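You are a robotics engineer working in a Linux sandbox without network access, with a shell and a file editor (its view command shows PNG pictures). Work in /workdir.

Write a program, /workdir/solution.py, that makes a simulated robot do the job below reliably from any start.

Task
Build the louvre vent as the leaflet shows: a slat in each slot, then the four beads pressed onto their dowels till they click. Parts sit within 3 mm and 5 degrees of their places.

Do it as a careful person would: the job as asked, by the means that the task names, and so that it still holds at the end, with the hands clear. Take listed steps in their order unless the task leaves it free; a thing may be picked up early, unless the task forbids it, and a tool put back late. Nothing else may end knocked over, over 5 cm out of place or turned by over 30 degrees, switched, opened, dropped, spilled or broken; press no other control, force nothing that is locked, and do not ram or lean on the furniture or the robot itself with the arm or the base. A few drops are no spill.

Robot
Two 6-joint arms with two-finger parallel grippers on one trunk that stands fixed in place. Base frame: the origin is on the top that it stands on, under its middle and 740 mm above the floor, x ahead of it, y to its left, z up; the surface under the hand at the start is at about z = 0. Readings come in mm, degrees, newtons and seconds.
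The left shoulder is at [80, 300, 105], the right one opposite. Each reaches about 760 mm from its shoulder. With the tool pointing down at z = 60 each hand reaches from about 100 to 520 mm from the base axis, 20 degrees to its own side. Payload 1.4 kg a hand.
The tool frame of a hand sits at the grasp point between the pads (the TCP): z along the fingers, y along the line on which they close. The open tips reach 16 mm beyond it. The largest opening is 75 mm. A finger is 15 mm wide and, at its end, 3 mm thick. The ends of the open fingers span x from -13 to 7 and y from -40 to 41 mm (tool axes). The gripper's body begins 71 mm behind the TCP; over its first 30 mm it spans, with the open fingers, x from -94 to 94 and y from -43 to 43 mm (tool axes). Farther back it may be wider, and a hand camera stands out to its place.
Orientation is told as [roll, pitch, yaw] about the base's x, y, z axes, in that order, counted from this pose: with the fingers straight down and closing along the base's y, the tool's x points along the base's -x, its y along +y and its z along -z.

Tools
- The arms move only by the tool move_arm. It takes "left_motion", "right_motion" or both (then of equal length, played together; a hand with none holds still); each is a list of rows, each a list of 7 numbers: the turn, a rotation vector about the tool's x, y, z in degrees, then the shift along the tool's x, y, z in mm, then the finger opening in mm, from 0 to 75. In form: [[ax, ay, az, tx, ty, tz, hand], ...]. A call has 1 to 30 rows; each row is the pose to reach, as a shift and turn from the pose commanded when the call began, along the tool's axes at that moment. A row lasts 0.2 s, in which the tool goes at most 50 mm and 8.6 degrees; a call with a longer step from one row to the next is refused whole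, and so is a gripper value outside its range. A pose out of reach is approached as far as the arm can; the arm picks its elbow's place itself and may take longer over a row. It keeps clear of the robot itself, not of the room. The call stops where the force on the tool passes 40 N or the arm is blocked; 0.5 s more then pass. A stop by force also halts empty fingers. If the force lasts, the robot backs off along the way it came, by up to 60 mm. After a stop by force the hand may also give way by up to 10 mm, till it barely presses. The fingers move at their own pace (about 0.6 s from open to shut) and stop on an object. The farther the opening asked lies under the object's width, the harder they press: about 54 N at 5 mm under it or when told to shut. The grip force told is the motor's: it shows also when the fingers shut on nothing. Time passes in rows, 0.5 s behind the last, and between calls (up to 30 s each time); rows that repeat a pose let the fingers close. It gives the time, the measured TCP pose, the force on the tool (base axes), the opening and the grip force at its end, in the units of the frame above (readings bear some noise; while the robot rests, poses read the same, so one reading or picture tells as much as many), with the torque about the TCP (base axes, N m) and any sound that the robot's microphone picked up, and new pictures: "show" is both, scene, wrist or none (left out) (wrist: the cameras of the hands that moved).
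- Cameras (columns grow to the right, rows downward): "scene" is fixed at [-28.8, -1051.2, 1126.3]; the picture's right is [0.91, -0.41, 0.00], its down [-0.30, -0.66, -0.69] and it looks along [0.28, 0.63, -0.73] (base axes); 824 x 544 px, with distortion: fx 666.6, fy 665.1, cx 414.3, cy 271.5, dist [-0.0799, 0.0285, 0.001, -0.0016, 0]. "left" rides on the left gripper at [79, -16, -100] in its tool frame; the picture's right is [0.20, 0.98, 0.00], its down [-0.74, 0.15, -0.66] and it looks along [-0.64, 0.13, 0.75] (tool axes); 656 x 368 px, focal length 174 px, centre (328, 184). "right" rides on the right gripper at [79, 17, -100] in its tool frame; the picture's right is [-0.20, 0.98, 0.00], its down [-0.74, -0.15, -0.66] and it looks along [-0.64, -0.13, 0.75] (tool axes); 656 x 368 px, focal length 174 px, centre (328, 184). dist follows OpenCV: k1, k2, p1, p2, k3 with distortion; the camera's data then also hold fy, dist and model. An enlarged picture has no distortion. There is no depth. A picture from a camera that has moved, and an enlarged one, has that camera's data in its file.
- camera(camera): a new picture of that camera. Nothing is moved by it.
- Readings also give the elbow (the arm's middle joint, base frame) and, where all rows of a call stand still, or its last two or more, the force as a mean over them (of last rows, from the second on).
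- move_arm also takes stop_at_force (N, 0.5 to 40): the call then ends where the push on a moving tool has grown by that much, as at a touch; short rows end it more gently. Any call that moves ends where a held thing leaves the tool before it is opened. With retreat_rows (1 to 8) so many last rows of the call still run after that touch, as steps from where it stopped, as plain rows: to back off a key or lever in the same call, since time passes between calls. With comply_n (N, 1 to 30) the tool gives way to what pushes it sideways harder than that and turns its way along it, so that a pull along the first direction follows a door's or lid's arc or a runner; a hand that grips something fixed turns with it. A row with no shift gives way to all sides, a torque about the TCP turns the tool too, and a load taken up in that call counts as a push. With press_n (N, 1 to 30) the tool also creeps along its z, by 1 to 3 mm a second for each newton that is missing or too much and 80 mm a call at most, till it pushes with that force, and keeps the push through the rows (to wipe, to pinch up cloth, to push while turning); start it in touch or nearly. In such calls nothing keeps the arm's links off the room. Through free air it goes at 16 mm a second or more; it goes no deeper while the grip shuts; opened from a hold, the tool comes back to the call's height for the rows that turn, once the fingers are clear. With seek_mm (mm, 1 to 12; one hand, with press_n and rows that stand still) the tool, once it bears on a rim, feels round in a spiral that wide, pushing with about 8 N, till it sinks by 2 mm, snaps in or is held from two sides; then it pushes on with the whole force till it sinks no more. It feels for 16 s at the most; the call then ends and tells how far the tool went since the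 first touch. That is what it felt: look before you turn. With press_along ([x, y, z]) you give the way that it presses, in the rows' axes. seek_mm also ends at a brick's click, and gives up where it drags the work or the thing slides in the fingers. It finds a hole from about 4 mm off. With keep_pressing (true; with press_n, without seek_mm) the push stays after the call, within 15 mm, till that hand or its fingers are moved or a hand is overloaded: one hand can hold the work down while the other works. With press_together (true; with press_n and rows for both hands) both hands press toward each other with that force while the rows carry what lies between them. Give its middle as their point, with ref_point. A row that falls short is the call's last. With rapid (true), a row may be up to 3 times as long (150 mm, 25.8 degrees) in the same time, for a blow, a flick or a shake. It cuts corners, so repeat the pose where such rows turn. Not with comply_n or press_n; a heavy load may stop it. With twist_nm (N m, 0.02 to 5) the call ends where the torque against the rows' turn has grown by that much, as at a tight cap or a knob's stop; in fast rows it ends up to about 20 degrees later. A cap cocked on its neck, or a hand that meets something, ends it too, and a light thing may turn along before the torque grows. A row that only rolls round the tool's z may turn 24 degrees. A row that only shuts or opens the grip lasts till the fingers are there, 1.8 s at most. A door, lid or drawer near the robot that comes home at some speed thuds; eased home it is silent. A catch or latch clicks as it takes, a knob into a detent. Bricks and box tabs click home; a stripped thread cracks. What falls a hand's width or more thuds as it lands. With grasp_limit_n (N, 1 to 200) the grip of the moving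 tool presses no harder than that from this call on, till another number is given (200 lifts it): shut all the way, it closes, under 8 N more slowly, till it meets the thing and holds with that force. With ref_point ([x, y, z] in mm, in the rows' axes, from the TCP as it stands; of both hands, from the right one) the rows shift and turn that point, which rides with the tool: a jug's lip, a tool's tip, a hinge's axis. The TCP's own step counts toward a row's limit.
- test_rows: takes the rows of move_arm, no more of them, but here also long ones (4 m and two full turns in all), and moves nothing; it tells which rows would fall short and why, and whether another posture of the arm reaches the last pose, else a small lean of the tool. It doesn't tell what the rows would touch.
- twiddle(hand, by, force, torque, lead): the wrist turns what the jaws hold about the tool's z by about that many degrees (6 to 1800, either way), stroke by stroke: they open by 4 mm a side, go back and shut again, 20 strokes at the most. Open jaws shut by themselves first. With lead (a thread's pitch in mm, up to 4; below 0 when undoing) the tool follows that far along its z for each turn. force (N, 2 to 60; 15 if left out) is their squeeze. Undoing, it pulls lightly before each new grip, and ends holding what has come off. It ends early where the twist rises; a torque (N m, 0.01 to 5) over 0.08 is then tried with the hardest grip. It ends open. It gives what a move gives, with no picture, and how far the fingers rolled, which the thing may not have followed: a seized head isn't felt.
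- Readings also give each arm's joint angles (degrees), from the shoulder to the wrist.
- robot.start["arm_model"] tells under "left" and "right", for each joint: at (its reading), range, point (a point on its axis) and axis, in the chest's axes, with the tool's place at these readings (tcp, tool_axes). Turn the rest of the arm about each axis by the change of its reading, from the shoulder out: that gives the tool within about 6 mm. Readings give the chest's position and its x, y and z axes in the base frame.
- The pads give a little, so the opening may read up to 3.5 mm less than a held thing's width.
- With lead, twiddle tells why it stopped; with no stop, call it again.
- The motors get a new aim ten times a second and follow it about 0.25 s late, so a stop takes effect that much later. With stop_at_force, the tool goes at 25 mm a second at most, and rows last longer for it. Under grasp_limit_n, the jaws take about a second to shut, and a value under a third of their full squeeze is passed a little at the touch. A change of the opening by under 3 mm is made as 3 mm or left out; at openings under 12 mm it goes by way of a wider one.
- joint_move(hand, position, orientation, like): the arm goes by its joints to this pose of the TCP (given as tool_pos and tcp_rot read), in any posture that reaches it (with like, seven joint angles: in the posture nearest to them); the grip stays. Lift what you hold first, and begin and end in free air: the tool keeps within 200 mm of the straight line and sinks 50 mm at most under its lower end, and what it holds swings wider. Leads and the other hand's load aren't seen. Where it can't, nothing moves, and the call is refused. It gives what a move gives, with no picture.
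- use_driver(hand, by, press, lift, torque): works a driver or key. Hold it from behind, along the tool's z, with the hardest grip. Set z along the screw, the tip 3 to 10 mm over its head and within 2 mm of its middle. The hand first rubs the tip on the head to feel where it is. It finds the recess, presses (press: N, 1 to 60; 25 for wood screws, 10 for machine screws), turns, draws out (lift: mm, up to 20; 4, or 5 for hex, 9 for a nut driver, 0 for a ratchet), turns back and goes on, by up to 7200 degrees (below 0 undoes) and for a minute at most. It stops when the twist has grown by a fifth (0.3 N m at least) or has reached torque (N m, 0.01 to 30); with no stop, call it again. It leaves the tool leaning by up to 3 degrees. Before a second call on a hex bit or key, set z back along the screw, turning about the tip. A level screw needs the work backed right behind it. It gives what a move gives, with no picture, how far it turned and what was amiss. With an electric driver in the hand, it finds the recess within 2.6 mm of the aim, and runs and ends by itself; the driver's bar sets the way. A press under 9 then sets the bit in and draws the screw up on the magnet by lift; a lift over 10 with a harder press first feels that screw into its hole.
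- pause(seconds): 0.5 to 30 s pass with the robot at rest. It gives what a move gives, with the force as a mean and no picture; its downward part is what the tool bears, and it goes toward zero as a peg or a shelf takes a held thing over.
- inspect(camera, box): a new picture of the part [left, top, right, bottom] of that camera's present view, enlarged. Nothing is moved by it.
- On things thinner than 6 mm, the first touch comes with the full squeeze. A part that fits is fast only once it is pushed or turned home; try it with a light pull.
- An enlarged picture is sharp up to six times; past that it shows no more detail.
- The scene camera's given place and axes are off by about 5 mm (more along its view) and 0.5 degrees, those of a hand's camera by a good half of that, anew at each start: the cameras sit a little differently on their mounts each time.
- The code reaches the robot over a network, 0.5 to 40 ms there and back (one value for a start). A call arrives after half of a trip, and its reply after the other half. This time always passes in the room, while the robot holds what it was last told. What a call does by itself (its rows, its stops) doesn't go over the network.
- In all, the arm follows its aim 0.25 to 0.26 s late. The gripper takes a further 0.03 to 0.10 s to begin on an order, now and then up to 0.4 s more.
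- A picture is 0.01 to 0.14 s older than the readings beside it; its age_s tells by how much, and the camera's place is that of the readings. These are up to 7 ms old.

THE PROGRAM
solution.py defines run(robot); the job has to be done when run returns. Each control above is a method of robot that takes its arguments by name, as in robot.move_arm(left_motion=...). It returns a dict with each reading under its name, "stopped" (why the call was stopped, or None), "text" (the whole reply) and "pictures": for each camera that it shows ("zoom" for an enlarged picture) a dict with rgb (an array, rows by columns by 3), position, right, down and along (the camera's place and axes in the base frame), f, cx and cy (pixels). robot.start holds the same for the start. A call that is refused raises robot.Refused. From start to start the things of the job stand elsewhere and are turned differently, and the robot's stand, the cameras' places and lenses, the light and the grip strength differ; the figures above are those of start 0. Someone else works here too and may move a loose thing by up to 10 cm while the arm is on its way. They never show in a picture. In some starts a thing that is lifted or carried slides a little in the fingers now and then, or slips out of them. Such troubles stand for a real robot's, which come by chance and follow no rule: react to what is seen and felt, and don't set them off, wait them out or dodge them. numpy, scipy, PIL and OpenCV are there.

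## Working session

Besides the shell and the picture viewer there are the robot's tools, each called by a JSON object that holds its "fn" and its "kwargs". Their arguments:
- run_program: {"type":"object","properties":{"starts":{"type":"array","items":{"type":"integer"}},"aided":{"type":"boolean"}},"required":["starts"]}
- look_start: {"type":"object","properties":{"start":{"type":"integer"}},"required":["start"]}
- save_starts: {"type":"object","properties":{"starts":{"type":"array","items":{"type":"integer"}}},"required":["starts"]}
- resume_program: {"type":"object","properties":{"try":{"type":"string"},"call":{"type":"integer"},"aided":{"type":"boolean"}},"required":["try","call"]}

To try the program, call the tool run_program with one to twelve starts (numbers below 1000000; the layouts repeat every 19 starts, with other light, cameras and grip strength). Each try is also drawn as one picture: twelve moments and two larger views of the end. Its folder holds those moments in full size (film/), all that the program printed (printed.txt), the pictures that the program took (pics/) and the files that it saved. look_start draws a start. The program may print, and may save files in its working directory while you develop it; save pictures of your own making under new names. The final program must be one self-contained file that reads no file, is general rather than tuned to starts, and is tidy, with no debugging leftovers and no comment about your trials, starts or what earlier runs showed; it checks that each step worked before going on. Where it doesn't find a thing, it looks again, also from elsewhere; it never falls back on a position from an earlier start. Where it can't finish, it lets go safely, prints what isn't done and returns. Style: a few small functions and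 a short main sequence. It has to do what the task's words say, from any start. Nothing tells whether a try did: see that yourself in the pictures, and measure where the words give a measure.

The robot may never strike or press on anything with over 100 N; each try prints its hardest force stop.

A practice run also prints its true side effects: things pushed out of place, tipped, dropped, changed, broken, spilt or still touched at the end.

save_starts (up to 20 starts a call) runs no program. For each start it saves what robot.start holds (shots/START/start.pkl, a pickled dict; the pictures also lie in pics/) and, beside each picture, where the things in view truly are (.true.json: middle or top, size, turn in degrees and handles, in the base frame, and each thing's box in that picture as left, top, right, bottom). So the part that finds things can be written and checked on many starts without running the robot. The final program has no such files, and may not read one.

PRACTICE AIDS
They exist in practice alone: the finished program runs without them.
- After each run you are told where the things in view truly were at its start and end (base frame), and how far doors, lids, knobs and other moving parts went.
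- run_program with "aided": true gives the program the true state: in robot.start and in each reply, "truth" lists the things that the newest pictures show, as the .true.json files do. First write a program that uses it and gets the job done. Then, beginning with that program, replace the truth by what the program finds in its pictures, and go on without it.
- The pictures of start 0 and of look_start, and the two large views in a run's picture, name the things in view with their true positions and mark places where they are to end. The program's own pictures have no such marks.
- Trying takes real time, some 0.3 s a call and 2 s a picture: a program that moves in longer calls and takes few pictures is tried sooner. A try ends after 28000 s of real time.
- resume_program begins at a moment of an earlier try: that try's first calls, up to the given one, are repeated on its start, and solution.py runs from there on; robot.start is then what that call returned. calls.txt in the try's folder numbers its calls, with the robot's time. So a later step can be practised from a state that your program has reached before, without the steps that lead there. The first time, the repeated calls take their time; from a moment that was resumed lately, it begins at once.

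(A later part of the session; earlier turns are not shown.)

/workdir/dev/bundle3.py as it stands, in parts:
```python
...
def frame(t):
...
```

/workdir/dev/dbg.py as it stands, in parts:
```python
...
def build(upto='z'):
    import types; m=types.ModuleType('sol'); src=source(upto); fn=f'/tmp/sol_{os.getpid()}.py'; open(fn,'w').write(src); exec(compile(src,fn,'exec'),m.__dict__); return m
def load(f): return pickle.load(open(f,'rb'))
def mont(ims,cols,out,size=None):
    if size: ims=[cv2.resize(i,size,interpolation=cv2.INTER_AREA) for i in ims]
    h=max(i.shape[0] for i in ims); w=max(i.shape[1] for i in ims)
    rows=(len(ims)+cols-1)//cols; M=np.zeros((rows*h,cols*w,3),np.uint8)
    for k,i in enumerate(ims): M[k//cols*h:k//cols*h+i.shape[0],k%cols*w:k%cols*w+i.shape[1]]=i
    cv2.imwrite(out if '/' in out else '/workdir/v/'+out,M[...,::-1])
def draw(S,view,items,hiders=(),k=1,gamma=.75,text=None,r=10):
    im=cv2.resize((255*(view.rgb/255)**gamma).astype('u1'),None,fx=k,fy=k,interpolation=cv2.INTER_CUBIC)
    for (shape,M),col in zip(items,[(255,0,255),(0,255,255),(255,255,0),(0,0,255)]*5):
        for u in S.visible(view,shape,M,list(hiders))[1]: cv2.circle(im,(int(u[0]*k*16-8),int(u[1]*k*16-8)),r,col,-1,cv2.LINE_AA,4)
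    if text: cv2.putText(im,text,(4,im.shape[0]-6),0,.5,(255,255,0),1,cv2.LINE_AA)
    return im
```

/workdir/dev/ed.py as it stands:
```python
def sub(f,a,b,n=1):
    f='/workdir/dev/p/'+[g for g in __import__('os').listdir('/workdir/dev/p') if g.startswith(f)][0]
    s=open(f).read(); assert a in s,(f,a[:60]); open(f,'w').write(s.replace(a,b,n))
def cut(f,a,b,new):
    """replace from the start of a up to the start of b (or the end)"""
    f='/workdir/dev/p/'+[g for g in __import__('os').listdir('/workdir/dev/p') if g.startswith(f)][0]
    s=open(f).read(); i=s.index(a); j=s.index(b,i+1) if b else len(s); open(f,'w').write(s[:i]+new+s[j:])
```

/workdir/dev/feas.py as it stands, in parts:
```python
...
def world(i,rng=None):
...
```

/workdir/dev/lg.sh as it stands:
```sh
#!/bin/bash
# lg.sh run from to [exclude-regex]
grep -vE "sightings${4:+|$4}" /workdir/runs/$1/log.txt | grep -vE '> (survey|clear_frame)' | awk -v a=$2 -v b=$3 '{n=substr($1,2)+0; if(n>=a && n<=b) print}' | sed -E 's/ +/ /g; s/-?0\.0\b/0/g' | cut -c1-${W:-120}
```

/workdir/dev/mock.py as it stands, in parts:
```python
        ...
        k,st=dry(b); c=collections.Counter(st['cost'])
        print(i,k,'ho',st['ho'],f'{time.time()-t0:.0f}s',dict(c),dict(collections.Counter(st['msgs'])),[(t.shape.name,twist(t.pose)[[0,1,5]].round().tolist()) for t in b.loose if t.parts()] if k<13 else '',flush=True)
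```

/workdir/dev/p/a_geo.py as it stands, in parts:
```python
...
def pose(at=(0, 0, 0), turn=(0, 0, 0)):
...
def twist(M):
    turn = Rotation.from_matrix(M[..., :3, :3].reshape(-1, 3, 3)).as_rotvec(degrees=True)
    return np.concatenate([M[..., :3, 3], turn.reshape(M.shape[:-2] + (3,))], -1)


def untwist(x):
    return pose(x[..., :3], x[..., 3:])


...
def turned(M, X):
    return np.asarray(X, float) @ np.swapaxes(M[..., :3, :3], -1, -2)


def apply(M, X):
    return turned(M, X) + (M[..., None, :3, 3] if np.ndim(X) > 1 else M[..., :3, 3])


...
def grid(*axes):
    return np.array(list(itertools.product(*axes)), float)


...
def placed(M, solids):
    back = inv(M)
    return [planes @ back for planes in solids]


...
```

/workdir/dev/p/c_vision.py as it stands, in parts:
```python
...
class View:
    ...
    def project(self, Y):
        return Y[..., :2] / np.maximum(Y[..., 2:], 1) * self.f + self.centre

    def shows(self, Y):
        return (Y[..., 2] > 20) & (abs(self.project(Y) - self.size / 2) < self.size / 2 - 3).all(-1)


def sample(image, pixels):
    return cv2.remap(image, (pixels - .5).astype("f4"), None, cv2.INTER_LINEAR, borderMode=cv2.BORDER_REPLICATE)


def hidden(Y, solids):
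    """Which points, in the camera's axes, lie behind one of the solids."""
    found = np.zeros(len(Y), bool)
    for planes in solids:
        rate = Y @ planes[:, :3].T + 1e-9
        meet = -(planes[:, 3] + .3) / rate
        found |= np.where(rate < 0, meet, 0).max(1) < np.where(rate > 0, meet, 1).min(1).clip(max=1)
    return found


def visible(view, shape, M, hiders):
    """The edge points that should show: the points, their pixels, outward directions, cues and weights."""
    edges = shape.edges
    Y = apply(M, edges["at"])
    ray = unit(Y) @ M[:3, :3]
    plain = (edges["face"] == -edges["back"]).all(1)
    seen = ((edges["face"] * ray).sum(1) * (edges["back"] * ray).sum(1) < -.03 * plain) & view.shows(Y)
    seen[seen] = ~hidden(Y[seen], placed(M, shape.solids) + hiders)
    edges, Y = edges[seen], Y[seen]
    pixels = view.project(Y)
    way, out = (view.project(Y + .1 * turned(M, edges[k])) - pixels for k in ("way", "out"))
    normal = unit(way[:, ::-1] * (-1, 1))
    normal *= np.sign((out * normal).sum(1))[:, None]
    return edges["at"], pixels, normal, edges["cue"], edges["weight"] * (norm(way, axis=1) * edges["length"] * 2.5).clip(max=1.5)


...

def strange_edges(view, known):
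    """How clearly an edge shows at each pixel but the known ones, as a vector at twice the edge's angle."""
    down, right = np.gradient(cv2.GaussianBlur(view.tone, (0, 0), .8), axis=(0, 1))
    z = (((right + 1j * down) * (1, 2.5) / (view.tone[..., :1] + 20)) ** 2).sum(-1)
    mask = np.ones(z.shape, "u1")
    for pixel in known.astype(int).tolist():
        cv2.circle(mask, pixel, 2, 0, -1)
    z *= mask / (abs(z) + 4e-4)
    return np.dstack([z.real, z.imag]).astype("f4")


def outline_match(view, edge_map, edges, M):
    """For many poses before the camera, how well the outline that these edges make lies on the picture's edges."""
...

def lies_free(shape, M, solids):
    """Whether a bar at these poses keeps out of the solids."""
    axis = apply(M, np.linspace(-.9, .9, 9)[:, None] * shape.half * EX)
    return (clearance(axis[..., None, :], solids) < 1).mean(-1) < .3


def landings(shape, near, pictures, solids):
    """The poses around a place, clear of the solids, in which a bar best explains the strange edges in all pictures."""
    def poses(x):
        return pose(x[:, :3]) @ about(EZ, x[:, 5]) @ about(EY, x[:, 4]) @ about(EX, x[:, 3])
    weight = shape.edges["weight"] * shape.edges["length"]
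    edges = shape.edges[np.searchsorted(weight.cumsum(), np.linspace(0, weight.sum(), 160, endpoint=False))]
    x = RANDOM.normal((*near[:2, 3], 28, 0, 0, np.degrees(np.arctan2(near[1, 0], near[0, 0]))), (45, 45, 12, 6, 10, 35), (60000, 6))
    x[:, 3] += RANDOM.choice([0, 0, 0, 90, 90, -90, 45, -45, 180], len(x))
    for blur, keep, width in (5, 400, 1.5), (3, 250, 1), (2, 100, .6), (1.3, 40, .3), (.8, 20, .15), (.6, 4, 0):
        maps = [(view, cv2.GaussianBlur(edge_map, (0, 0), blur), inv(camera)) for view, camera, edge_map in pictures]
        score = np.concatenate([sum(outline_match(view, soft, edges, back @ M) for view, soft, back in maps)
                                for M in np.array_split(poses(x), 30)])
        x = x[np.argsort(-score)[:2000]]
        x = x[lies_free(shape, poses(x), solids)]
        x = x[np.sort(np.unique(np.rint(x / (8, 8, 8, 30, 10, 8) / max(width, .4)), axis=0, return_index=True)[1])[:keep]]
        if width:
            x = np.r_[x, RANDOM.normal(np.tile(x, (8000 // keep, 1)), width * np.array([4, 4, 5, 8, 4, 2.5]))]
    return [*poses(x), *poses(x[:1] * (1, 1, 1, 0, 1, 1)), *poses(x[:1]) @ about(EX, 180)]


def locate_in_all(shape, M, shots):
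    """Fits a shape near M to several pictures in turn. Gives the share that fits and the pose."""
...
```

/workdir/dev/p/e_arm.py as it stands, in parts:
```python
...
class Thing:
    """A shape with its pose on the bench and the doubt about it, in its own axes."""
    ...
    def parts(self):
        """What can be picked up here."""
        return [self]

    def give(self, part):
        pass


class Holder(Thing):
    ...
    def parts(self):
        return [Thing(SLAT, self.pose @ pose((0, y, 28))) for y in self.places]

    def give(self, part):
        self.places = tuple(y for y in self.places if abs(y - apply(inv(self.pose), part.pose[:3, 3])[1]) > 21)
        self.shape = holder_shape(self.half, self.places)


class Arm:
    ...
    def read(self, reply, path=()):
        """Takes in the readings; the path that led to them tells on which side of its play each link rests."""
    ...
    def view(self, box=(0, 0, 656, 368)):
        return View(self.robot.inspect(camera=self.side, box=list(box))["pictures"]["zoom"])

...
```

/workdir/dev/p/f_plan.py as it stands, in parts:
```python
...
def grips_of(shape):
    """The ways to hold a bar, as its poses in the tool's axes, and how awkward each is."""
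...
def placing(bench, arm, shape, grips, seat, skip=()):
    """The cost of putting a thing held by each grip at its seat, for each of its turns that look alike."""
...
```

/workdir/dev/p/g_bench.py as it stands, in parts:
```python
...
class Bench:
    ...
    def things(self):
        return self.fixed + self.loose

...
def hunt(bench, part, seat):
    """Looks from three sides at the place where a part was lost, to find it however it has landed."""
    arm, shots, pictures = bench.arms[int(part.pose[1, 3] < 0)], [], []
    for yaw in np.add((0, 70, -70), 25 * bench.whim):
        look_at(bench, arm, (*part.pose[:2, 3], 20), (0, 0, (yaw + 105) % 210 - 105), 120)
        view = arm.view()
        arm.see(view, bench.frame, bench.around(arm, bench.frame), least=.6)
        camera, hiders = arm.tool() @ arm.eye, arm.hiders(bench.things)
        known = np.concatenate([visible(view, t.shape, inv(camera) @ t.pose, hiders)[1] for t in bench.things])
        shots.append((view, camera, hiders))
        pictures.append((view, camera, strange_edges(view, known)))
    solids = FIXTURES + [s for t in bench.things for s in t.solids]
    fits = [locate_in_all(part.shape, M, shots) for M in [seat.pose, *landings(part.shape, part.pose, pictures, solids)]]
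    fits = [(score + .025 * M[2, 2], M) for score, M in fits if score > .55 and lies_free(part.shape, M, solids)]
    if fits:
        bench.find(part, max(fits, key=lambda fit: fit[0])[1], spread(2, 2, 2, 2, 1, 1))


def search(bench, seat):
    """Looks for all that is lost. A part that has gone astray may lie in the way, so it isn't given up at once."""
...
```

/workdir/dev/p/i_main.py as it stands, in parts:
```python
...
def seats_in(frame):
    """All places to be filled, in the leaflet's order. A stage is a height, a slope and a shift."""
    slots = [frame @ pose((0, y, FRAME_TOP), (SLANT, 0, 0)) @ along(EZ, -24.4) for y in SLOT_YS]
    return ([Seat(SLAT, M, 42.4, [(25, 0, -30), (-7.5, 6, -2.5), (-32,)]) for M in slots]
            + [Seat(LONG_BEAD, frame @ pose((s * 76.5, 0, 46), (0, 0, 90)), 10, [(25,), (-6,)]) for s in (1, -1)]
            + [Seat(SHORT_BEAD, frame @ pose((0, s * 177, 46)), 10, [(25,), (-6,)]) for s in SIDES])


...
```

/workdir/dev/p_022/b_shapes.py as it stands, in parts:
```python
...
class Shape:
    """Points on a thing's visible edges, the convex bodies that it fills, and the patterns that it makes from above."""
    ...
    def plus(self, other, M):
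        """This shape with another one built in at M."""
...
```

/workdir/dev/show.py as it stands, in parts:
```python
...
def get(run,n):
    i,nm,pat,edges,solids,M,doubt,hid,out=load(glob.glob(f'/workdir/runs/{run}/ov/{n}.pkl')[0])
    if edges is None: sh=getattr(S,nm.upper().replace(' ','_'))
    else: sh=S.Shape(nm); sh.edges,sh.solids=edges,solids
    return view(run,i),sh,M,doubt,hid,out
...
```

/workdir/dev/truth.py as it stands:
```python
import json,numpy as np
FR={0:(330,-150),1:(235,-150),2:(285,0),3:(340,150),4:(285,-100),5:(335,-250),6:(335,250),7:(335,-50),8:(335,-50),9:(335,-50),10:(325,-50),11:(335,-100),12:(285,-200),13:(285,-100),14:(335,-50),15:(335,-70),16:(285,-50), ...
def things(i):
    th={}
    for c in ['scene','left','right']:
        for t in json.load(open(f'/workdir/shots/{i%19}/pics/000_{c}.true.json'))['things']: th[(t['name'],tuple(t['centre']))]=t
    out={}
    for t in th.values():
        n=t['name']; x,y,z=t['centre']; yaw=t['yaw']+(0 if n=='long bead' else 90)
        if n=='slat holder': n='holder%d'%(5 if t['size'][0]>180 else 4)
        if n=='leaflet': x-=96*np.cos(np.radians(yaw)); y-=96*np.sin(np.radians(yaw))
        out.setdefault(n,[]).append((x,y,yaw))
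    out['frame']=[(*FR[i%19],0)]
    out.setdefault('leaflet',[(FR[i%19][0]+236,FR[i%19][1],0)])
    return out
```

```bash
cd /workdir/dev; cat feas.py | head -40; cat > /tmp/t.py <<'E'
from feas import *
rng=np.random.default_rng(1); b=world(18,rng)
print(twist(b.frame.pose))
seats=seats_in(b.frame.pose)
for s in seats[:11]:
    b.frame.shape=b.frame.shape.plus(s.shape,inv(b.frame.pose)@s.pose)
b.loose=[t for t in b.loose if t.shape is not LONG_BEAD]
for t in b.loose:
    for p in t.parts(): t.give(p)
grips,cost=grips_of(SHORT_BEAD)
for seat in seats[11:]:
  print(seat.pose[:3,3])
  for arm in b.arms:
    c=placing(b,arm,SHORT_BEAD,grips,seat).min(1)
    ok=np.isfinite(c); print(arm.side,ok.sum())
    for i in np.argsort(c+cost)[:12]:
        if ok[i]: print('  ',twist(grips[i]).round(),c[i].round(2),cost[i].round(2))
E
PYTHONPATH=. python3 /tmp/t.py
```

```text
import os; os.environ['OMP_NUM_THREADS']='1'
from dbg import *
import truth
S=build(); globals().update({k:v for k,v in S.__dict__.items() if not k.startswith('__')})
class Rb: start=load('/workdir/shots/0/start.pkl'); Refused=KeyError
def world(i,rng=None):
    b=Bench(Rb); th=truth.things(i); P=lambda t,z=0: pose((t[0],t[1],z),(0,0,t[2]))
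    for a in b.arms:
        a.q=a.aim=np.array([85.*a.sign,-8,105,78,0,0])
        if rng: a.errors=np.r_[np.zeros(6),rng.normal(size=6)*1.8,rng.normal(size=6)*3,np.zeros(6)]
    b.frame=Thing(FRAME,P(th['frame'][0])); b.fixed=[b.frame,Thing(LEAFLET,P(th['leaflet'][0]))]
    for n in (5,4):
        for t in th.get(f'holder{n}',[]): h=Holder(n); h.pose=P(t); b.loose.append(h)
    for n,sh in (('long bead',LONG_BEAD),('short bead',SHORT_BEAD)):
        b.loose+=[Thing(sh,P(t,6)) for t in th.get(n,[])]
    return b
if __name__=='__main__':
    rng=np.random.default_rng(1); N=8
    for i in map(int,sys.argv[1:]):
        R=[]
        for k in range(N):
            b=world(i,rng); parts=[p for t in b.loose for p in t.parts()]
            R.append([min(picking(b,a,p).min() for a in b.arms) for p in parts])
        R=np.array(R)
        print(i,len(parts),[(p.shape.name,p.pose[:2,3].round().tolist(),int(np.isinf(r).sum()),round(np.median(r),1)) for p,r in zip(parts,R.T) if np.isinf(r).any() or np.median(r)>3],flush=True)Traceback (most recent call last):
  File "/tmp/t.py", line 1, in <module>
    from feas import *
  File "/workdir/dev/feas.py", line 2, in <module>
    from dbg import *
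  File "/workdir/dev/dbg.py", line 3, in <module>
    import cv2,numpy as np
ModuleNotFoundError: No module named 'cv2'
```

```bash
cd /workdir/dev; echo $PYTHONPATH; PYTHONPATH=.:$PYTHONPATH python3 /tmp/t.py
```

```text
[ 285. -100.    0.    0.    0.    0.]
[ 285. -277.   46.]
left 0
right 48
   [  0.   0.  12. 180.   0.   0.] 0.76 0.0
   [  0.   0.  12.   0. 180.   0.] 0.76 0.0
   [  -1.    0.   13.   -0. -170.   -0.] 0.67 0.11
   [  -1.    0.   13. -179.   -0.   16.] 0.67 0.11
   [ 20.   0.  12. 180.   0.   0.] 0.76 0.25
   [ 20.   0.  12.   0. 180.   0.] 0.76 0.25
   [-20.   0.  12.   0. 180.   0.] 0.76 0.25
   [-20.   0.  12. 180.   0.   0.] 0.76 0.25
   [  19.    0.    9. -179.   -0.   16.] 0.67 0.36
   [  19.    0.    9.   -0. -170.   -0.] 0.67 0.36
   [ -20.    0.   16.   -0. -170.   -0.] 0.68 0.36
   [ -20.    0.   16. -179.   -0.   16.] 0.68 0.36
[285.  77.  46.]
left 62
   [  -1.    0.   13.   -0. -170.   -0.] 0.73 0.11
   [  -1.    0.   13. -179.   -0.   16.] 0.73 0.11
   [  0.   0.  12.   0. 180.   0.] 0.97 0.0
   [  0.   0.  12. 180.   0.   0.] 0.97 0.0
   [ -20.    0.   16. -179.   -0.   16.] 0.73 0.36
   [ -20.    0.   16.   -0. -170.   -0.] 0.73 0.36
   [  19.    0.    9.   -0. -170.   -0.] 0.73 0.36
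   [  19.    0.    9. -179.   -0.   16.] 0.73 0.36
   [  -1.    0.   14. -177.   -0.   31.] 0.66 0.44
   [  -1.    0.   14.   -0. -160.   -0.] 0.66 0.44
   [-20.   0.  12.   0. 180.   0.] 0.92 0.25
   [-20.   0.  12. 180.   0.   0.] 0.92 0.25
right 70
   [  -1.    0.   14. -177.   -0.   31.] 0.78 0.44
   [  -1.    0.   14.   -0. -160.   -0.] 0.78 0.44
   [  -1.    0.   13.   -0. -170.   -0.] 1.23 0.11
   [  -1.    0.   13. -179.   -0.   16.] 1.23 0.11
   [ -20.    0.   16. -179.   -0.   16.] 1.1 0.36
   [ -20.    0.   16.   -0. -170.   -0.] 1.1 0.36
   [ -20.    0.   21.   -0. -160.   -0.] 0.77 0.69
   [ -20.    0.   21. -177.   -0.   31.] 0.77 0.69
   [  18.    0.    7. -177.   -0.   31.] 0.8 0.69
   [  18.    0.    7.   -0. -160.   -0.] 0.8 0.69
   [  -0.    0.   15.   -0. -150.   -0.] 0.68 1.0
   [  -0.    0.   15. -174.   -0.   47.] 0.68 1.0
```

```bash
cd /workdir/dev; W=150 ./lg.sh 025_start38 340 470 "see_load|= misfit" | awk '!/locate_in_all/ || (++n%6==0)' | head -120
```

```text
c341 L371 p94 see frame 0.97 -0.1 1.4 0.1 0.2 0 0.1
c341 > slot_in right seat slat@[330, -116, 20] t872
c343 L372 p95 see frame 0.97 0 0.9 0.5 0.1 -0.1 0.1
c345 PRINT DROP slat slide slot_in [ 331. -150. 68.]
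c346 !! TROUBLE slot_in the slat slipped out of the fingers
c347 PRINT Trying again: the slat slipped out of the fingers
c347 > hunt slat@[331, -150, 67] seat slat@[330, -116, 20] t881
c349 L373 p96 see frame 0.88 0.7 -0.2 -0.3 0 0 0
c351 L374 p97 see frame 0.82 0.8 0.1 0.8 0.1 -0.2 0
c354 L375 p98 see frame 0.81 -0.2 1.3 0.1 0.1 0 0.1
c354 L381 p98 locate_in_all slat 0.48 0 0.2 -0.6 -0.2 0.3 0.1
c354 L387 p98 locate_in_all slat 0.00 0 0 0 0 0 0
c354 L393 p98 locate_in_all slat 0.00 0 0 0 0 0 0
c354 L399 p98 locate_in_all slat 0.00 0 0 0 0 0 0
c354 L405 p98 locate_in_all slat 0.00 0 0 0 0 0 0
c354 L411 p98 locate_in_all slat 0.18 0 0 0 0 0 0
c354 L417 p98 locate_in_all slat 0.00 0 0 0 0 0 0
c354 > overview t911
c357 > overview [350.1,-118.4] t926
c360 > overview [440.1,-0.5] t937
c363 > overview [439.6,-177.0] t946
c366 > overview [367.8,385.9] t953
c370 > overview 250 -600 t970
c374 > overview 250 600 t983
c378 > overview 300 120 t999
c381 > overview 480 -400 t1009
c386 > overview 480 400 t1028
c390 > overview 300 -380 t1045
c394 > overview 480 120 t1060
c399 PRINT found slat [109. 150. -64.] z 3.0 up [0. 1. 0.] survey
c399 > take seat slat@[330, -116, 20] t1077
c399 = plan_pick left holder@[357, 231, 0] slat@[358, 273, 28] [0, 0, 21, 0, 180, 0]
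c401 L492 p122 see holder 0.93 -1.6 1.5 -0.4 0.2 0.2 -0.1
c401 = plan_pick left holder@[357, 231, 0] slat@[357, 231, 28] [1, 0, 21, 0, -170, 0]
c404 L493 p123 see holder 0.93 1.1 -0.4 0.1 0 -0.1 0.1
c411 > hand_over left seat slat@[330, -116, 20] t1099
c411 = plan_meeting [240, 0, 210, -90, 0, 0] [0, 0, 21, 0, 0, -180]
c417 L497 p126 see slat 0.90 -1.1 2.7 -1.4 1.8 0.3 1.0
c419 L498 p127 see slat 0.89 0.7 -0.5 0 0.2 0.2 -0.2
c428 > offer right seat slat@[330, -116, 20] t1151
c431 L502 p129 see frame 0.91 0.1 1.1 0.2 0.1 -0.1 0.1
c431 > slot_in right seat slat@[330, -116, 20] t1163
c433 L503 p130 see frame 0.93 -0.6 0.9 0 0.1 0.1 0.1
c435 L504 p131 see frame 0.94 0.5 -0.9 -0.3 -0.1 0 -0.1
c437 L505 p132 see frame 0.93 -0.2 0 -0.2 0 0 0.1
c439 L506 p133 see frame 0.93 0 -0.1 -0.4 0 0 0
c441 L507 p134 see frame 0.93 0.3 -0.7 0 -0.1 0 0
c443 L508 p135 see frame 0.90 0.2 -0.3 0 -0.1 0 0
c444 !! TROUBLE offer the slat didn't go in
c444 PRINT Trying again: the slat didn't go in
c446 > offer right seat slat@[330, -116, 20] t1185
c448 L514 p137 see frame 0.91 0.4 0.5 0.7 0 -0.1 0
c448 > slot_in right seat slat@[330, -116, 20] t1189
c450 L515 p138 see frame 0.92 -0.5 0.8 0.4 0.1 0 0.1
c452 L516 p139 see frame 0.93 -0.4 -0.4 -0.8 0 0.1 0
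c454 L517 p140 see frame 0.93 0.4 -0.2 0 -0.1 0 0
c465 STOP stopped in row 7 (right hand): the force on the tool changed by as much as was asked; the commanded pose now l
c466 !! TROUBLE offer the slat didn't go in
c466 PRINT Trying again: the slat didn't go in
c468 > hand_over right seat slat@[330, -116, 20] t1222
c468 = plan_meeting [300, 0, 210, 0, -127, 127] [0, 0, 21, 0, 0, -180]
```

```bash
cd /workdir/dev; cat m.py show.py | head -60; python3 m.py 025_start38:p96,p97,p98,p129
```

```text
"""m.py run:pic,pic ... montage across runs"""
import sys; from show import *
ims=[]; k=float(os.environ.get('K',1)); c=eval(os.environ.get('C','(150,0,490,230)'))
for a in sys.argv[1:]:
    run,ps=a.split(':')
    for n in ps.split(','):
        if n[0]=='p': im=draw(S,view(run,n[1:]),[],k=k)
        else: v,sh,M,doubt,hid,(s,x,_)=get(run,n); im=draw(S,v,[(sh,M@S.untwist(x))],hid,k=k)
        im=np.ascontiguousarray(im[int(c[1]*k):int(c[3]*k),int(c[0]*k):int(c[2]*k)]); cv2.putText(im,run[-2:]+' '+n,(4,im.shape[0]-6),0,.5,(255,255,0),1,cv2.LINE_AA); ims.append(im)
mont(ims,max(1,min(len(ims),1700//ims[0].shape[1])),'a.png')
from dbg import *
S=build('c')
def view(run,i):
    p=load(glob.glob(f'/workdir/runs/{run}/ov/p{i}.pkl')[0]); return S.View({**p,'rgb':cv2.imdecode(p['rgb'],1)})
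def get(run,n):
    i,nm,pat,edges,solids,M,doubt,hid,out=load(glob.glob(f'/workdir/runs/{run}/ov/{n}.pkl')[0])
    if edges is None: sh=getattr(S,nm.upper().replace(' ','_'))
    else: sh=S.Shape(nm); sh.edges,sh.solids=edges,solids
    return view(run,i),sh,M,doubt,hid,out
if __name__=='__main__':
    ims=[]; k=float(os.environ.get('K',1)); crop=eval(os.environ.get('C','None'))
    for n in sys.argv[2:]:
        if n[0]=='p': im=draw(S,view(sys.argv[1],n[1:]),[],k=k); s=0
        else:
            its=[get(sys.argv[1],m) for m in n.split('+')]; v,sh,M,doubt,hid,(s,x,c)=its[0]
            im=draw(S,v,[],k=k)
            for (v,sh,M,doubt,hid,(s,x,c)),col in zip(its,[(255,0,255),(0,255,255),(255,255,0)]):
                for u in S.visible(v,sh,M@S.untwist(x*(not os.environ.get('P'))),hid)[1]: cv2.circle(im,(int(u[0]*k*16-8),int(u[1]*k*16-8)),8 if k==1 else 12,col,-1,cv2.LINE_AA,4)
        if crop: im=np.ascontiguousarray(im[int(crop[1]*k):int(crop[3]*k),int(crop[0]*k):int(crop[2]*k)])
        cv2.putText(im,f'{n} {s:.2f}',(4,im.shape[0]-6),0,.5,(255,255,0),1,cv2.LINE_AA); ims.append(im)
    mont(ims,max(1,min(len(ims),1700//ims[0].shape[1])),'a.png')
```

View /workdir/v/a.png

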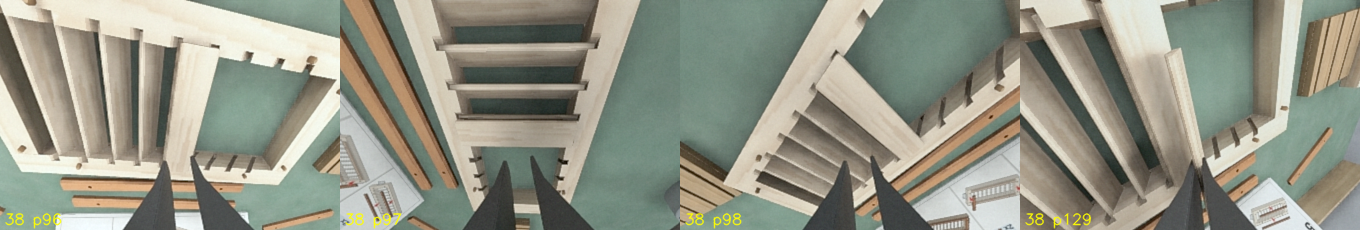

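```bash
cd /workdir/dev; cat drops.py t22.py; cat t21.py
```

```text
import os; os.environ['OMP_NUM_THREADS']='1'
from dbg import *
S=build()
def all_drops(pat='023*'):
    for f in sorted(glob.glob(f'/workdir/runs/{pat}/drop*.pkl')):
        d=load(f); d['id']=f.split('_start')[1].replace('/drop','-')[:-4]
        d['views']=[(S.View({**p,'rgb':cv2.imdecode(p['rgb'],1)}),cam,hid) for p,cam,hid in d['views']]
        T=[]
        for n,e,s,M in d['things']:
            sh=S.Shape(n); sh.edges,sh.solids=e,s; T.append(S.Thing(sh,M))
        d['things']=T; yield d
if __name__=='__main__':
    ims=[]
    for d in all_drops():
        v,cam,_=d['views'][0]; im=draw(S,v,[],k=1)[0:230,150:490].copy(); cv2.putText(im,d['id']+' '+d['tag']+' z%d'%d['last'][2,3],(4,224),0,.5,(255,255,0),1,cv2.LINE_AA); ims.append(im)
    mont(ims,5,'a.png')
from show import *
import dbg
S=dbg.build(); globals().update({k:v for k,v in S.__dict__.items() if not k.startswith('__')})
def case(run,ids,near):
    shots=[];pics=[]
    for n in ids:
        v,sh,M,doubt,hid,(s,x,c)=get(run,n); cam=inv(M@untwist(x)); hid=hid+placed(inv(cam),sh.solids); shots.append((v,cam,hid))
        pics.append((v,cam,strange_edges(v,visible(v,sh,inv(cam),hid)[1])))
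    seats=seats_in(pose()); k=len(sh.solids)-len(FRAME.solids)
    for M in [seats[k].pose]+landings(SLAT,near,pics,FIXTURES[:1]+sh.solids):
        s,M=locate_in_all(SLAT,M,shots); print(run,f'{s:.2f}',twist(M).round(),lies_free(SLAT,M,FIXTURES[:1]+sh.solids),lies_in(seats[k],Thing(SLAT,M)))
case('024_start38',(336,337,338),pose((0,-90,50))); case('024_start40',(189,190,191),pose((0,-110,50))); case('024_start40',(337,338,339),pose((0,-118,60)))
from t18 import *
def find(things,shape,near,views):
    solids=[s for t in things for s in t.solids]; shots=[(v,c,h+placed(inv(c),solids)) for v,c,h in views]
    pics=[(v,c,strange_edges(v,np.concatenate([visible(v,t.shape,inv(c)@t.pose,h)[1] for t in things]))) for v,c,h in shots]
    L=[locate_in_all(shape,M,shots) for M in S.landings(shape,near,pics,solids+FIXTURES)]
    return max(L,key=lambda f:f[0]+.02*f[1][2,2]),S.landings.s,L
for d in all_drops():
    if len(sys.argv)>1 and d['id'][:2] not in sys.argv[1:]: continue
    sh=SH[d['shape']]; (s,M),m,L=find(d['things'],sh,d['last'],d['views']); n,e,t=check(d,M)
    (s3,M3),m3,_=find(d['things']+[Thing(sh,M)],sh,d['last'],d['views'])
    print(d['id'],f'{s:.2f} {m:.2f} neg {s3:.2f} {m3:.2f}',*([t['tilt'],[(round(a,2),round(np.degrees(np.arccos(M[2,2])))) for a,M in L]] if sh is not SLAT else []),flush=True)
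```

```bash
cd /workdir/dev; cat > t23.py <<'E'
"""Rebuilds the hunts of logged runs: pictures, cameras (from the frame fit) and known things (from the log)."""
from show import *
import dbg,re
S=dbg.build(); globals().update({k:v for k,v in S.__dict__.items() if not k.startswith('__')})
def hunts(run):
    L=open(f'/workdir/runs/{run}/log.txt').read().split('\n')
    for i,l in enumerate(L):
        m=re.search(r'^c(\d+) +> hunt (.*)@(\[.*?\]) seat .*@(\[.*?\])',l)
        if m:
            ids=[int(re.search(r'L(\d+)',x)[1]) for x in L[i+1:i+8] if 'see frame' in x][:3]
            fits=[int(re.search(r'L(\d+)',x)[1]) for x in L[i+1:i+60] if 'locate_in_all' in x][:42]
            yield int(m[1]),m[2],eval(m[3]),eval(m[4]),ids,fits
if __name__=='__main__':
    run=sys.argv[1]
    for h in hunts(run):
        if h[0]==int(sys.argv[2]):
            ims=[]
            for k in range(3):
                v=get(run,h[4][k])[0]; its=[get(run,n) for n in h[5][k+3::6]]
                ims.append(draw(S,v,[(sh,M@untwist(x)) for _,sh,M,_,_,(s,x,_) in its]))
                print([(round(it[5][0],2),(v.camera@it[2])[:3,3].round().tolist()) for it in its])
            mont(ims,2,'a.png')
E
python3 t23.py 025_start38 347
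```

```text
[(np.float64(0.03), [334.0, -114.0, 17.0]), (0, [335.0, -201.0, 11.0]), (0, [335.0, -201.0, 11.0]), (0, [334.0, -201.0, 12.0]), (0, [335.0, -201.0, 11.0]), (np.float64(0.85), [335.0, -202.0, 11.0]), (0, [335.0, -201.0, 11.0])]
[(np.float64(0.16), [336.0, -118.0, 19.0]), (0, [337.0, -204.0, 12.0]), (0, [337.0, -204.0, 12.0]), (0, [336.0, -204.0, 13.0]), (0, [337.0, -204.0, 12.0]), (np.float64(0.25), [337.0, -205.0, 12.0]), (0, [337.0, -204.0, 12.0])]
[(np.float64(0.48), [338.0, -114.0, 17.0]), (0, [338.0, -200.0, 11.0]), (0, [338.0, -200.0, 11.0]), (0, [337.0, -200.0, 12.0]), (0, [338.0, -200.0, 11.0]), (np.float64(0.18), [338.0, -201.0, 10.0]), (0, [338.0, -200.0, 11.0])]
```

View /workdir/v/a.png

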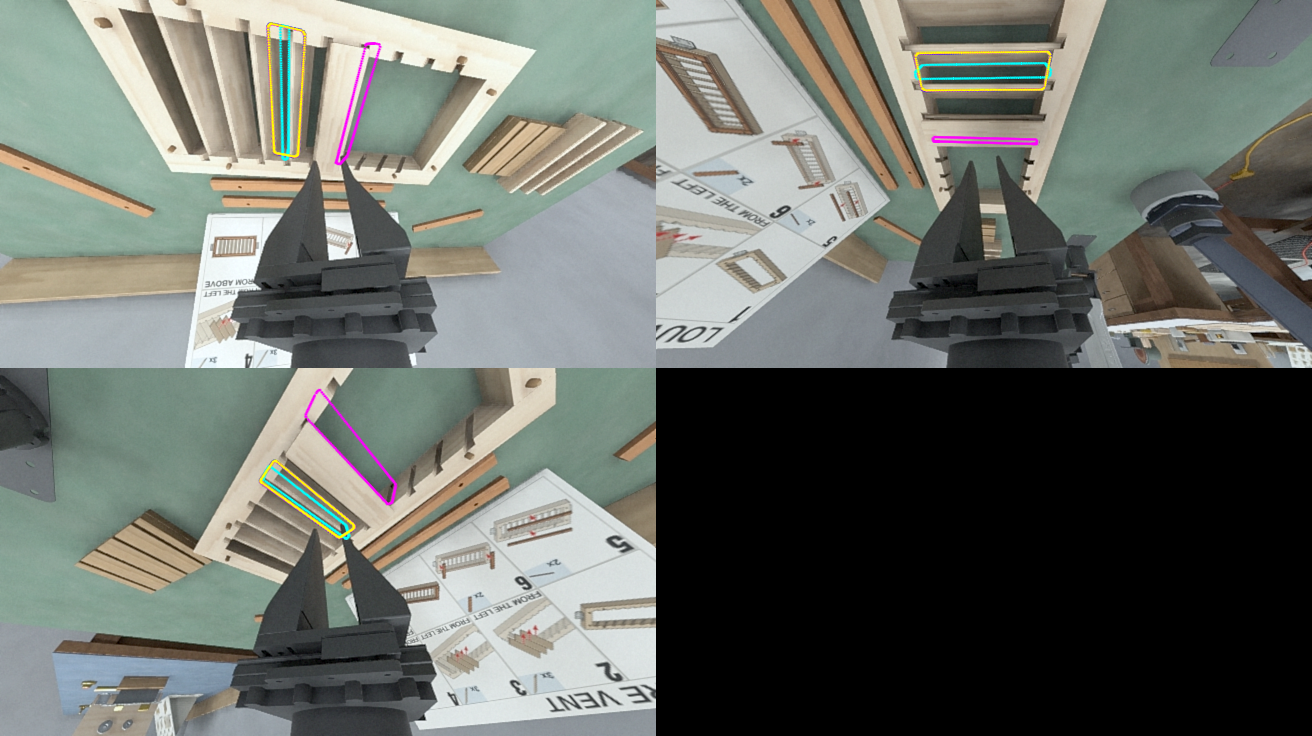

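```bash
cd /workdir/dev; cat > hset.py <<'E'
"""Collects the logged hunts into one pickle: shots (view id, camera, hiders) in the frame's axes."""
from t23 import *
out=[]
for run in sorted(os.listdir('/workdir/runs')):
    if run[:3] not in('024','025'): continue
    txt=open(f'/workdir/runs/{run}/log.txt').read(); fx,fy,fa=eval(re.search(r"\('frame', (\[.*?\])",txt)[1]); F=pose((fx,fy,0),(0,0,fa))
    pr=open(f'/workdir/runs/{run}/printed.txt').read()
    for c,name,near,seat,ids,fits in hunts(run):
        if not re.search(rf'c({c}|{c-1}|{c-2}) Trying again: the .* slipped',pr) or len(ids)<3 or len(fits)<6: continue
        shots=[]; base=None
        G=[get(run,n) for n in ids]
        # cameras: the first three locate_in_all calls start from the seat; the first is exact
        for k,(v,sh,M,doubt,hid,(s,x,_)) in enumerate(G):
            cam=inv(M@untwist(x*(s>.6))); shots.append((v.id if hasattr(v,'id') else None,load(f'/workdir/runs/{run}/ov/{ids[k]}.pkl')[0],cam,hid+placed(inv(cam),sh.solids)))
        tag=re.findall(rf'c(?:{c}|{c-1}|{c-2}|{c-3}) DROP (.*?) \[',pr)
        out.append(dict(run=run,c=c,name=name,near=apply(inv(F),near),seat=apply(inv(F),seat),shots=[s[1:] for s in shots],edges=G[0][1].edges,solids=G[0][1].solids,tag=tag[0] if tag else '',F=F,txt=re.search(r'FOUND (.*)\] \[',txt)[1]+']'))
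pickle.dump(out,open('/tmp/hunts.pkl','wb')); print(len(out))
ims=[]
for i,d in enumerate(out):
    im=draw(S,view(d['run'],d['shots'][0][0]),[])[0:200,170:470].copy(); cv2.putText(im,f"{i} {d['run'][1:3]}-{d['run'][-2:]} c{d['c']} {d['tag'].split()[-1] if d['tag'] else ''}",(4,194),0,.5,(255,255,0),1,cv2.LINE_AA); ims.append(im)
mont(ims,6,'a.png')
E
python3 hset.py
```

```text
19
```

View /workdir/v/a.png

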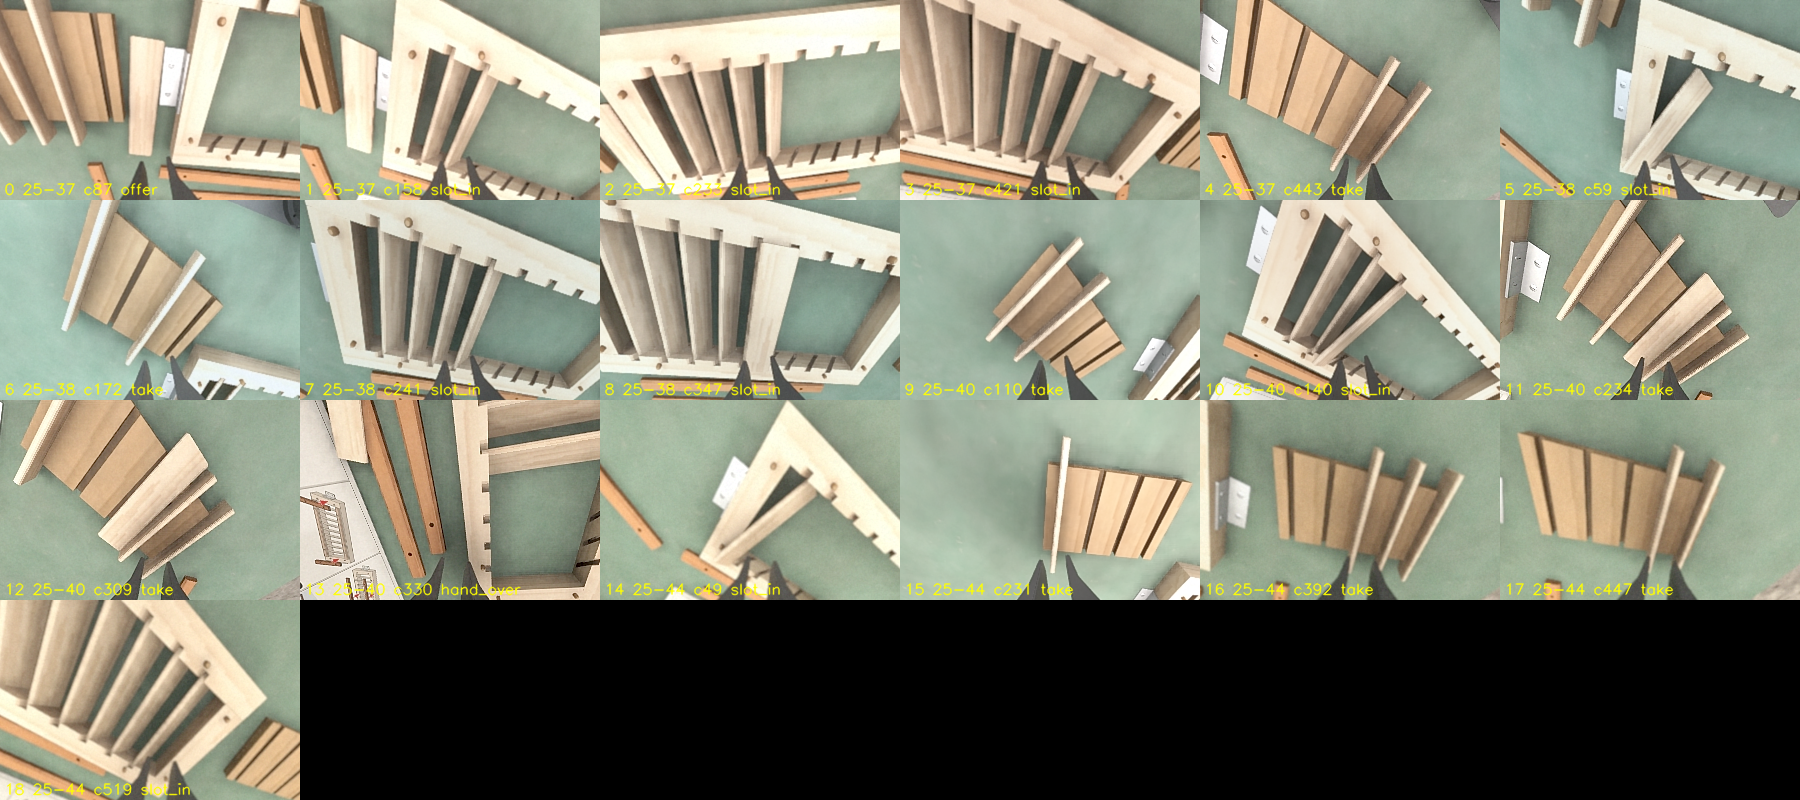

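```bash
cd /workdir/dev; cp -r p p_025; cat ed.py; cat > /tmp/e.py <<'E'
from ed import *
cut('c','def hidden(','def visible(','''def first_hit(Y, solids):
    """Where the line of sight to each point, in the camera's axes, first meets one of the solids; 1 is at the point."""
    first = np.full(len(Y), 1e4)
    for planes in solids:
        rate = Y @ planes[:, :3].T + 1e-9
        meet = -(planes[:, 3] + .3) / rate
        enter = np.where(rate < 0, meet, 0).max(1)
        first = np.where(enter < np.where(rate > 0, meet, first[:, None]).min(1), np.minimum(enter, first), first)
    return first


''')
sub('c',"seen[seen] = ~hidden(Y[seen], placed(M, shape.solids) + hiders)","seen[seen] = first_hit(Y[seen], placed(M, shape.solids) + hiders) >= 1")
cut('c','\ndef strange_edges(','def lies_free(','''def clues(view, known, hiders):
    """Maps of what the known things don't explain: edges, as vectors at twice their angle, and wood where the green
    bench should show (green counts against). With them comes a map of how far off the known things are."""
    tone = cv2.GaussianBlur(view.tone, (0, 0), .8)
    down, right = np.gradient(tone, axis=(0, 1))
    z = (((right + 1j * down) * (1, 2.5) / (tone[..., :1] + 20)) ** 2).sum(-1)
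    mask = np.ones(z.shape, "u1")
    for pixel in known.astype(int).tolist():
        cv2.circle(mask, pixel, 2, 0, -1)
    z *= mask / (abs(z) + 4e-4)
    rays = (grid(range(1, len(z), 2), range(1, len(z.T), 2))[:, ::-1] - view.centre) / view.f
    depth = first_hit(np.c_[rays, np.ones(len(rays))], hiders).reshape(len(z) // 2, -1).repeat(2, 0).repeat(2, 1)
    wood = np.where(tone[..., 1] < -.07 * (tone[..., 0] + 20), -1, .4 * (depth > 1e3))
    return np.dstack([z.real, z.imag, wood]).astype("f4"), cv2.dilate(depth.astype("f4"), np.ones((3, 3)))


def clue_match(view, maps, depth, edges, M):
    """For many poses before the camera, how well the outline of these edges and what lies within it agree with the clues."""
    def shown(Y):
        pixels = view.project(Y)
        return sample(maps, pixels) * (view.shows(Y) & (Y[..., 2] < sample(depth, pixels) + 6))[..., None]
    Y = apply(M, edges["at"])
    eye = -turned(np.swapaxes(M, 1, 2), M[:, None, :3, 3]) - edges["at"]
    outline = (edges["face"] * eye).sum(-1) * (edges["back"] * eye).sum(-1) < 0
    way = (view.project(Y + turned(M, edges["way"])) - view.project(Y)) @ (1, 1j)
    match = -(shown(Y) @ (1, -1j, 0) * way ** 2).real / (abs(way) ** 2 + 1e-6)
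    return (match * outline).sum(1) / (outline.sum(1) + 1) + .5 * shown(apply(M, edges["at"][::4] * (.9, .6, .6)))[..., 2].mean(1)


''')
sub('c','''        maps = [(view, cv2.GaussianBlur(edge_map, (0, 0), blur), inv(camera)) for view, camera, edge_map in pictures]
        score = np.concatenate([sum(outline_match(view, soft, edges, back @ M) for view, soft, back in maps)
''','''        blurred = [(view, cv2.GaussianBlur(maps, (0, 0), blur), depth, inv(camera)) for view, camera, maps, depth in pictures]
        score = np.concatenate([sum(clue_match(view, maps, depth, edges, back @ M) for view, maps, depth, back in blurred)
''')
sub('c',"best explains the strange edges in all pictures","best explains the clues in all pictures")
sub('g',"pictures.append((view, camera, strange_edges(view, known)))","pictures.append((view, camera, *clues(view, known, hiders)))")
E
PYTHONPATH=.:$PYTHONPATH python3 /tmp/e.py
cat > t24.py <<'E'
import os; os.environ['OMP_NUM_THREADS']='1'
from t23 import *
cv2.setNumThreads(1)
D=load('/tmp/hunts.pkl'); sel=[int(a) for a in sys.argv[1:]] or range(len(D)); ims=[]
for i in sel:
    d=D[i]; fr=Shape('frame'); fr.edges,fr.solids=d['edges'],d['solids']; things=[Thing(fr)]; yaw=0
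    for n,(x,y,a) in eval(d['txt']):
        M=inv(d['F'])@pose((x,y,6*('bead' in n)),(0,0,a))
        if 'bead' in n: things.append(Thing(LONG_BEAD if 'long' in n else SHORT_BEAD,M))
        if n=='holder' and norm(M[:2,3]-d['near'][:2])<100: yaw=twist(M)[5]
    shots=[(view(d['run'],p),cam,hid) for p,cam,hid in d['shots']]; t0=time.time()
    pics=[(v,c,*clues(v,np.concatenate([visible(v,t.shape,inv(c)@t.pose,h)[1] for t in things]),h)) for v,c,h in shots]
    solids=FIXTURES[:1]+placed(shots[0][1],[s for s in shots[0][2][5:]])
    seat=min(seats_in(pose()),key=lambda s:norm(s.pose[:3,3]-d['seat']))
    fits=[locate_in_all(SLAT,M,shots) for M in [seat.pose]+landings(SLAT,pose(d['near'],(0,0,yaw)),pics,solids)]
    print(i,f'{time.time()-t0:.0f}s',[round(float(s),2) for s,M in fits],end=' ')
    s,M=max(fits,key=lambda f:f[0]*lies_free(SLAT,f[1],solids)); print(twist(M).round(),flush=True)
    v,c,h=shots[0]; im=draw(S,v,[(SLAT,inv(c)@M)],h,r=6)[0:200,170:470].copy(); cv2.putText(im,f"{i} {s:.2f}",(4,194),0,.5,(255,255,0),1,cv2.LINE_AA); ims.append(im)
mont(ims,6,'a.png')
E
timeout 570 python3 t24.py 8 13 5 10 12 14
```

```text
def sub(f,a,b,n=1):
    f='/workdir/dev/p/'+[g for g in __import__('os').listdir('/workdir/dev/p') if g.startswith(f)][0]
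    s=open(f).read(); assert a in s,(f,a[:60]); open(f,'w').write(s.replace(a,b,n))
def cut(f,a,b,new):
    """replace from the start of a up to the start of b (or the end)"""
    f='/workdir/dev/p/'+[g for g in __import__('os').listdir('/workdir/dev/p') if g.startswith(f)][0]
    s=open(f).read(); i=s.index(a); j=s.index(b,i+1) if b else len(s); open(f,'w').write(s[:i]+new+s[j:])
8 13s [0.22, 0.5, 0.51, 0.67, 0.68, 0.19, 0.5] [ 6. 10. 44. 92. -1.  1.]
13 12s [0.25, 0.51, 0.36, 0.42, 0.37, 0.29, 0.51] [134.  35.  16.  18.  -6. -88.]
5 12s [0.18, 0.8, 0.8, 0.79, 0.8, 0.24, 0.8] [  13. -147.   34. -117.   12.  -34.]
10 12s [0.14, 0.78, 0.78, 0.78, 0.78, 0.53, 0.78] [  2. -80.  35.  38. -22.  -9.]
12 12s [0.02, 0.74, 0.72, 0.73, 0.73, 0.75, 0.74] [-37. 392.  31.  -2.  -1. -11.]
14 13s [0.17, 0.4, 0.36, 0.4, 0.42, 0.39, 0.39] [  10. -143.   18.    3.   35.   -4.]
```

```bash
cd /workdir/dev; cat > /tmp/t.py <<'E'
from t23 import *
D=load('/tmp/hunts.pkl'); ims=[]
for i in (13,14):
    d=D[i]
    for p,c,h in d['shots']:
        v=view(d['run'],p); m,dep=clues(v,np.zeros((0,2)),h)
        im=draw(S,v,[]); ims.append(im[:260,80:600]); w=m[...,2]; o=im.copy(); o[w<0]=(0,90,0); o[w>0]=(255,0,255); ims.append(o[:260,80:600])
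mont(ims[0:6:2]+ims[1:6:2]+ims[6::2]+ims[7::2],3,'a.png')
E
PYTHONPATH=.:$PYTHONPATH python3 /tmp/t.py
```

```text
(no output)
```

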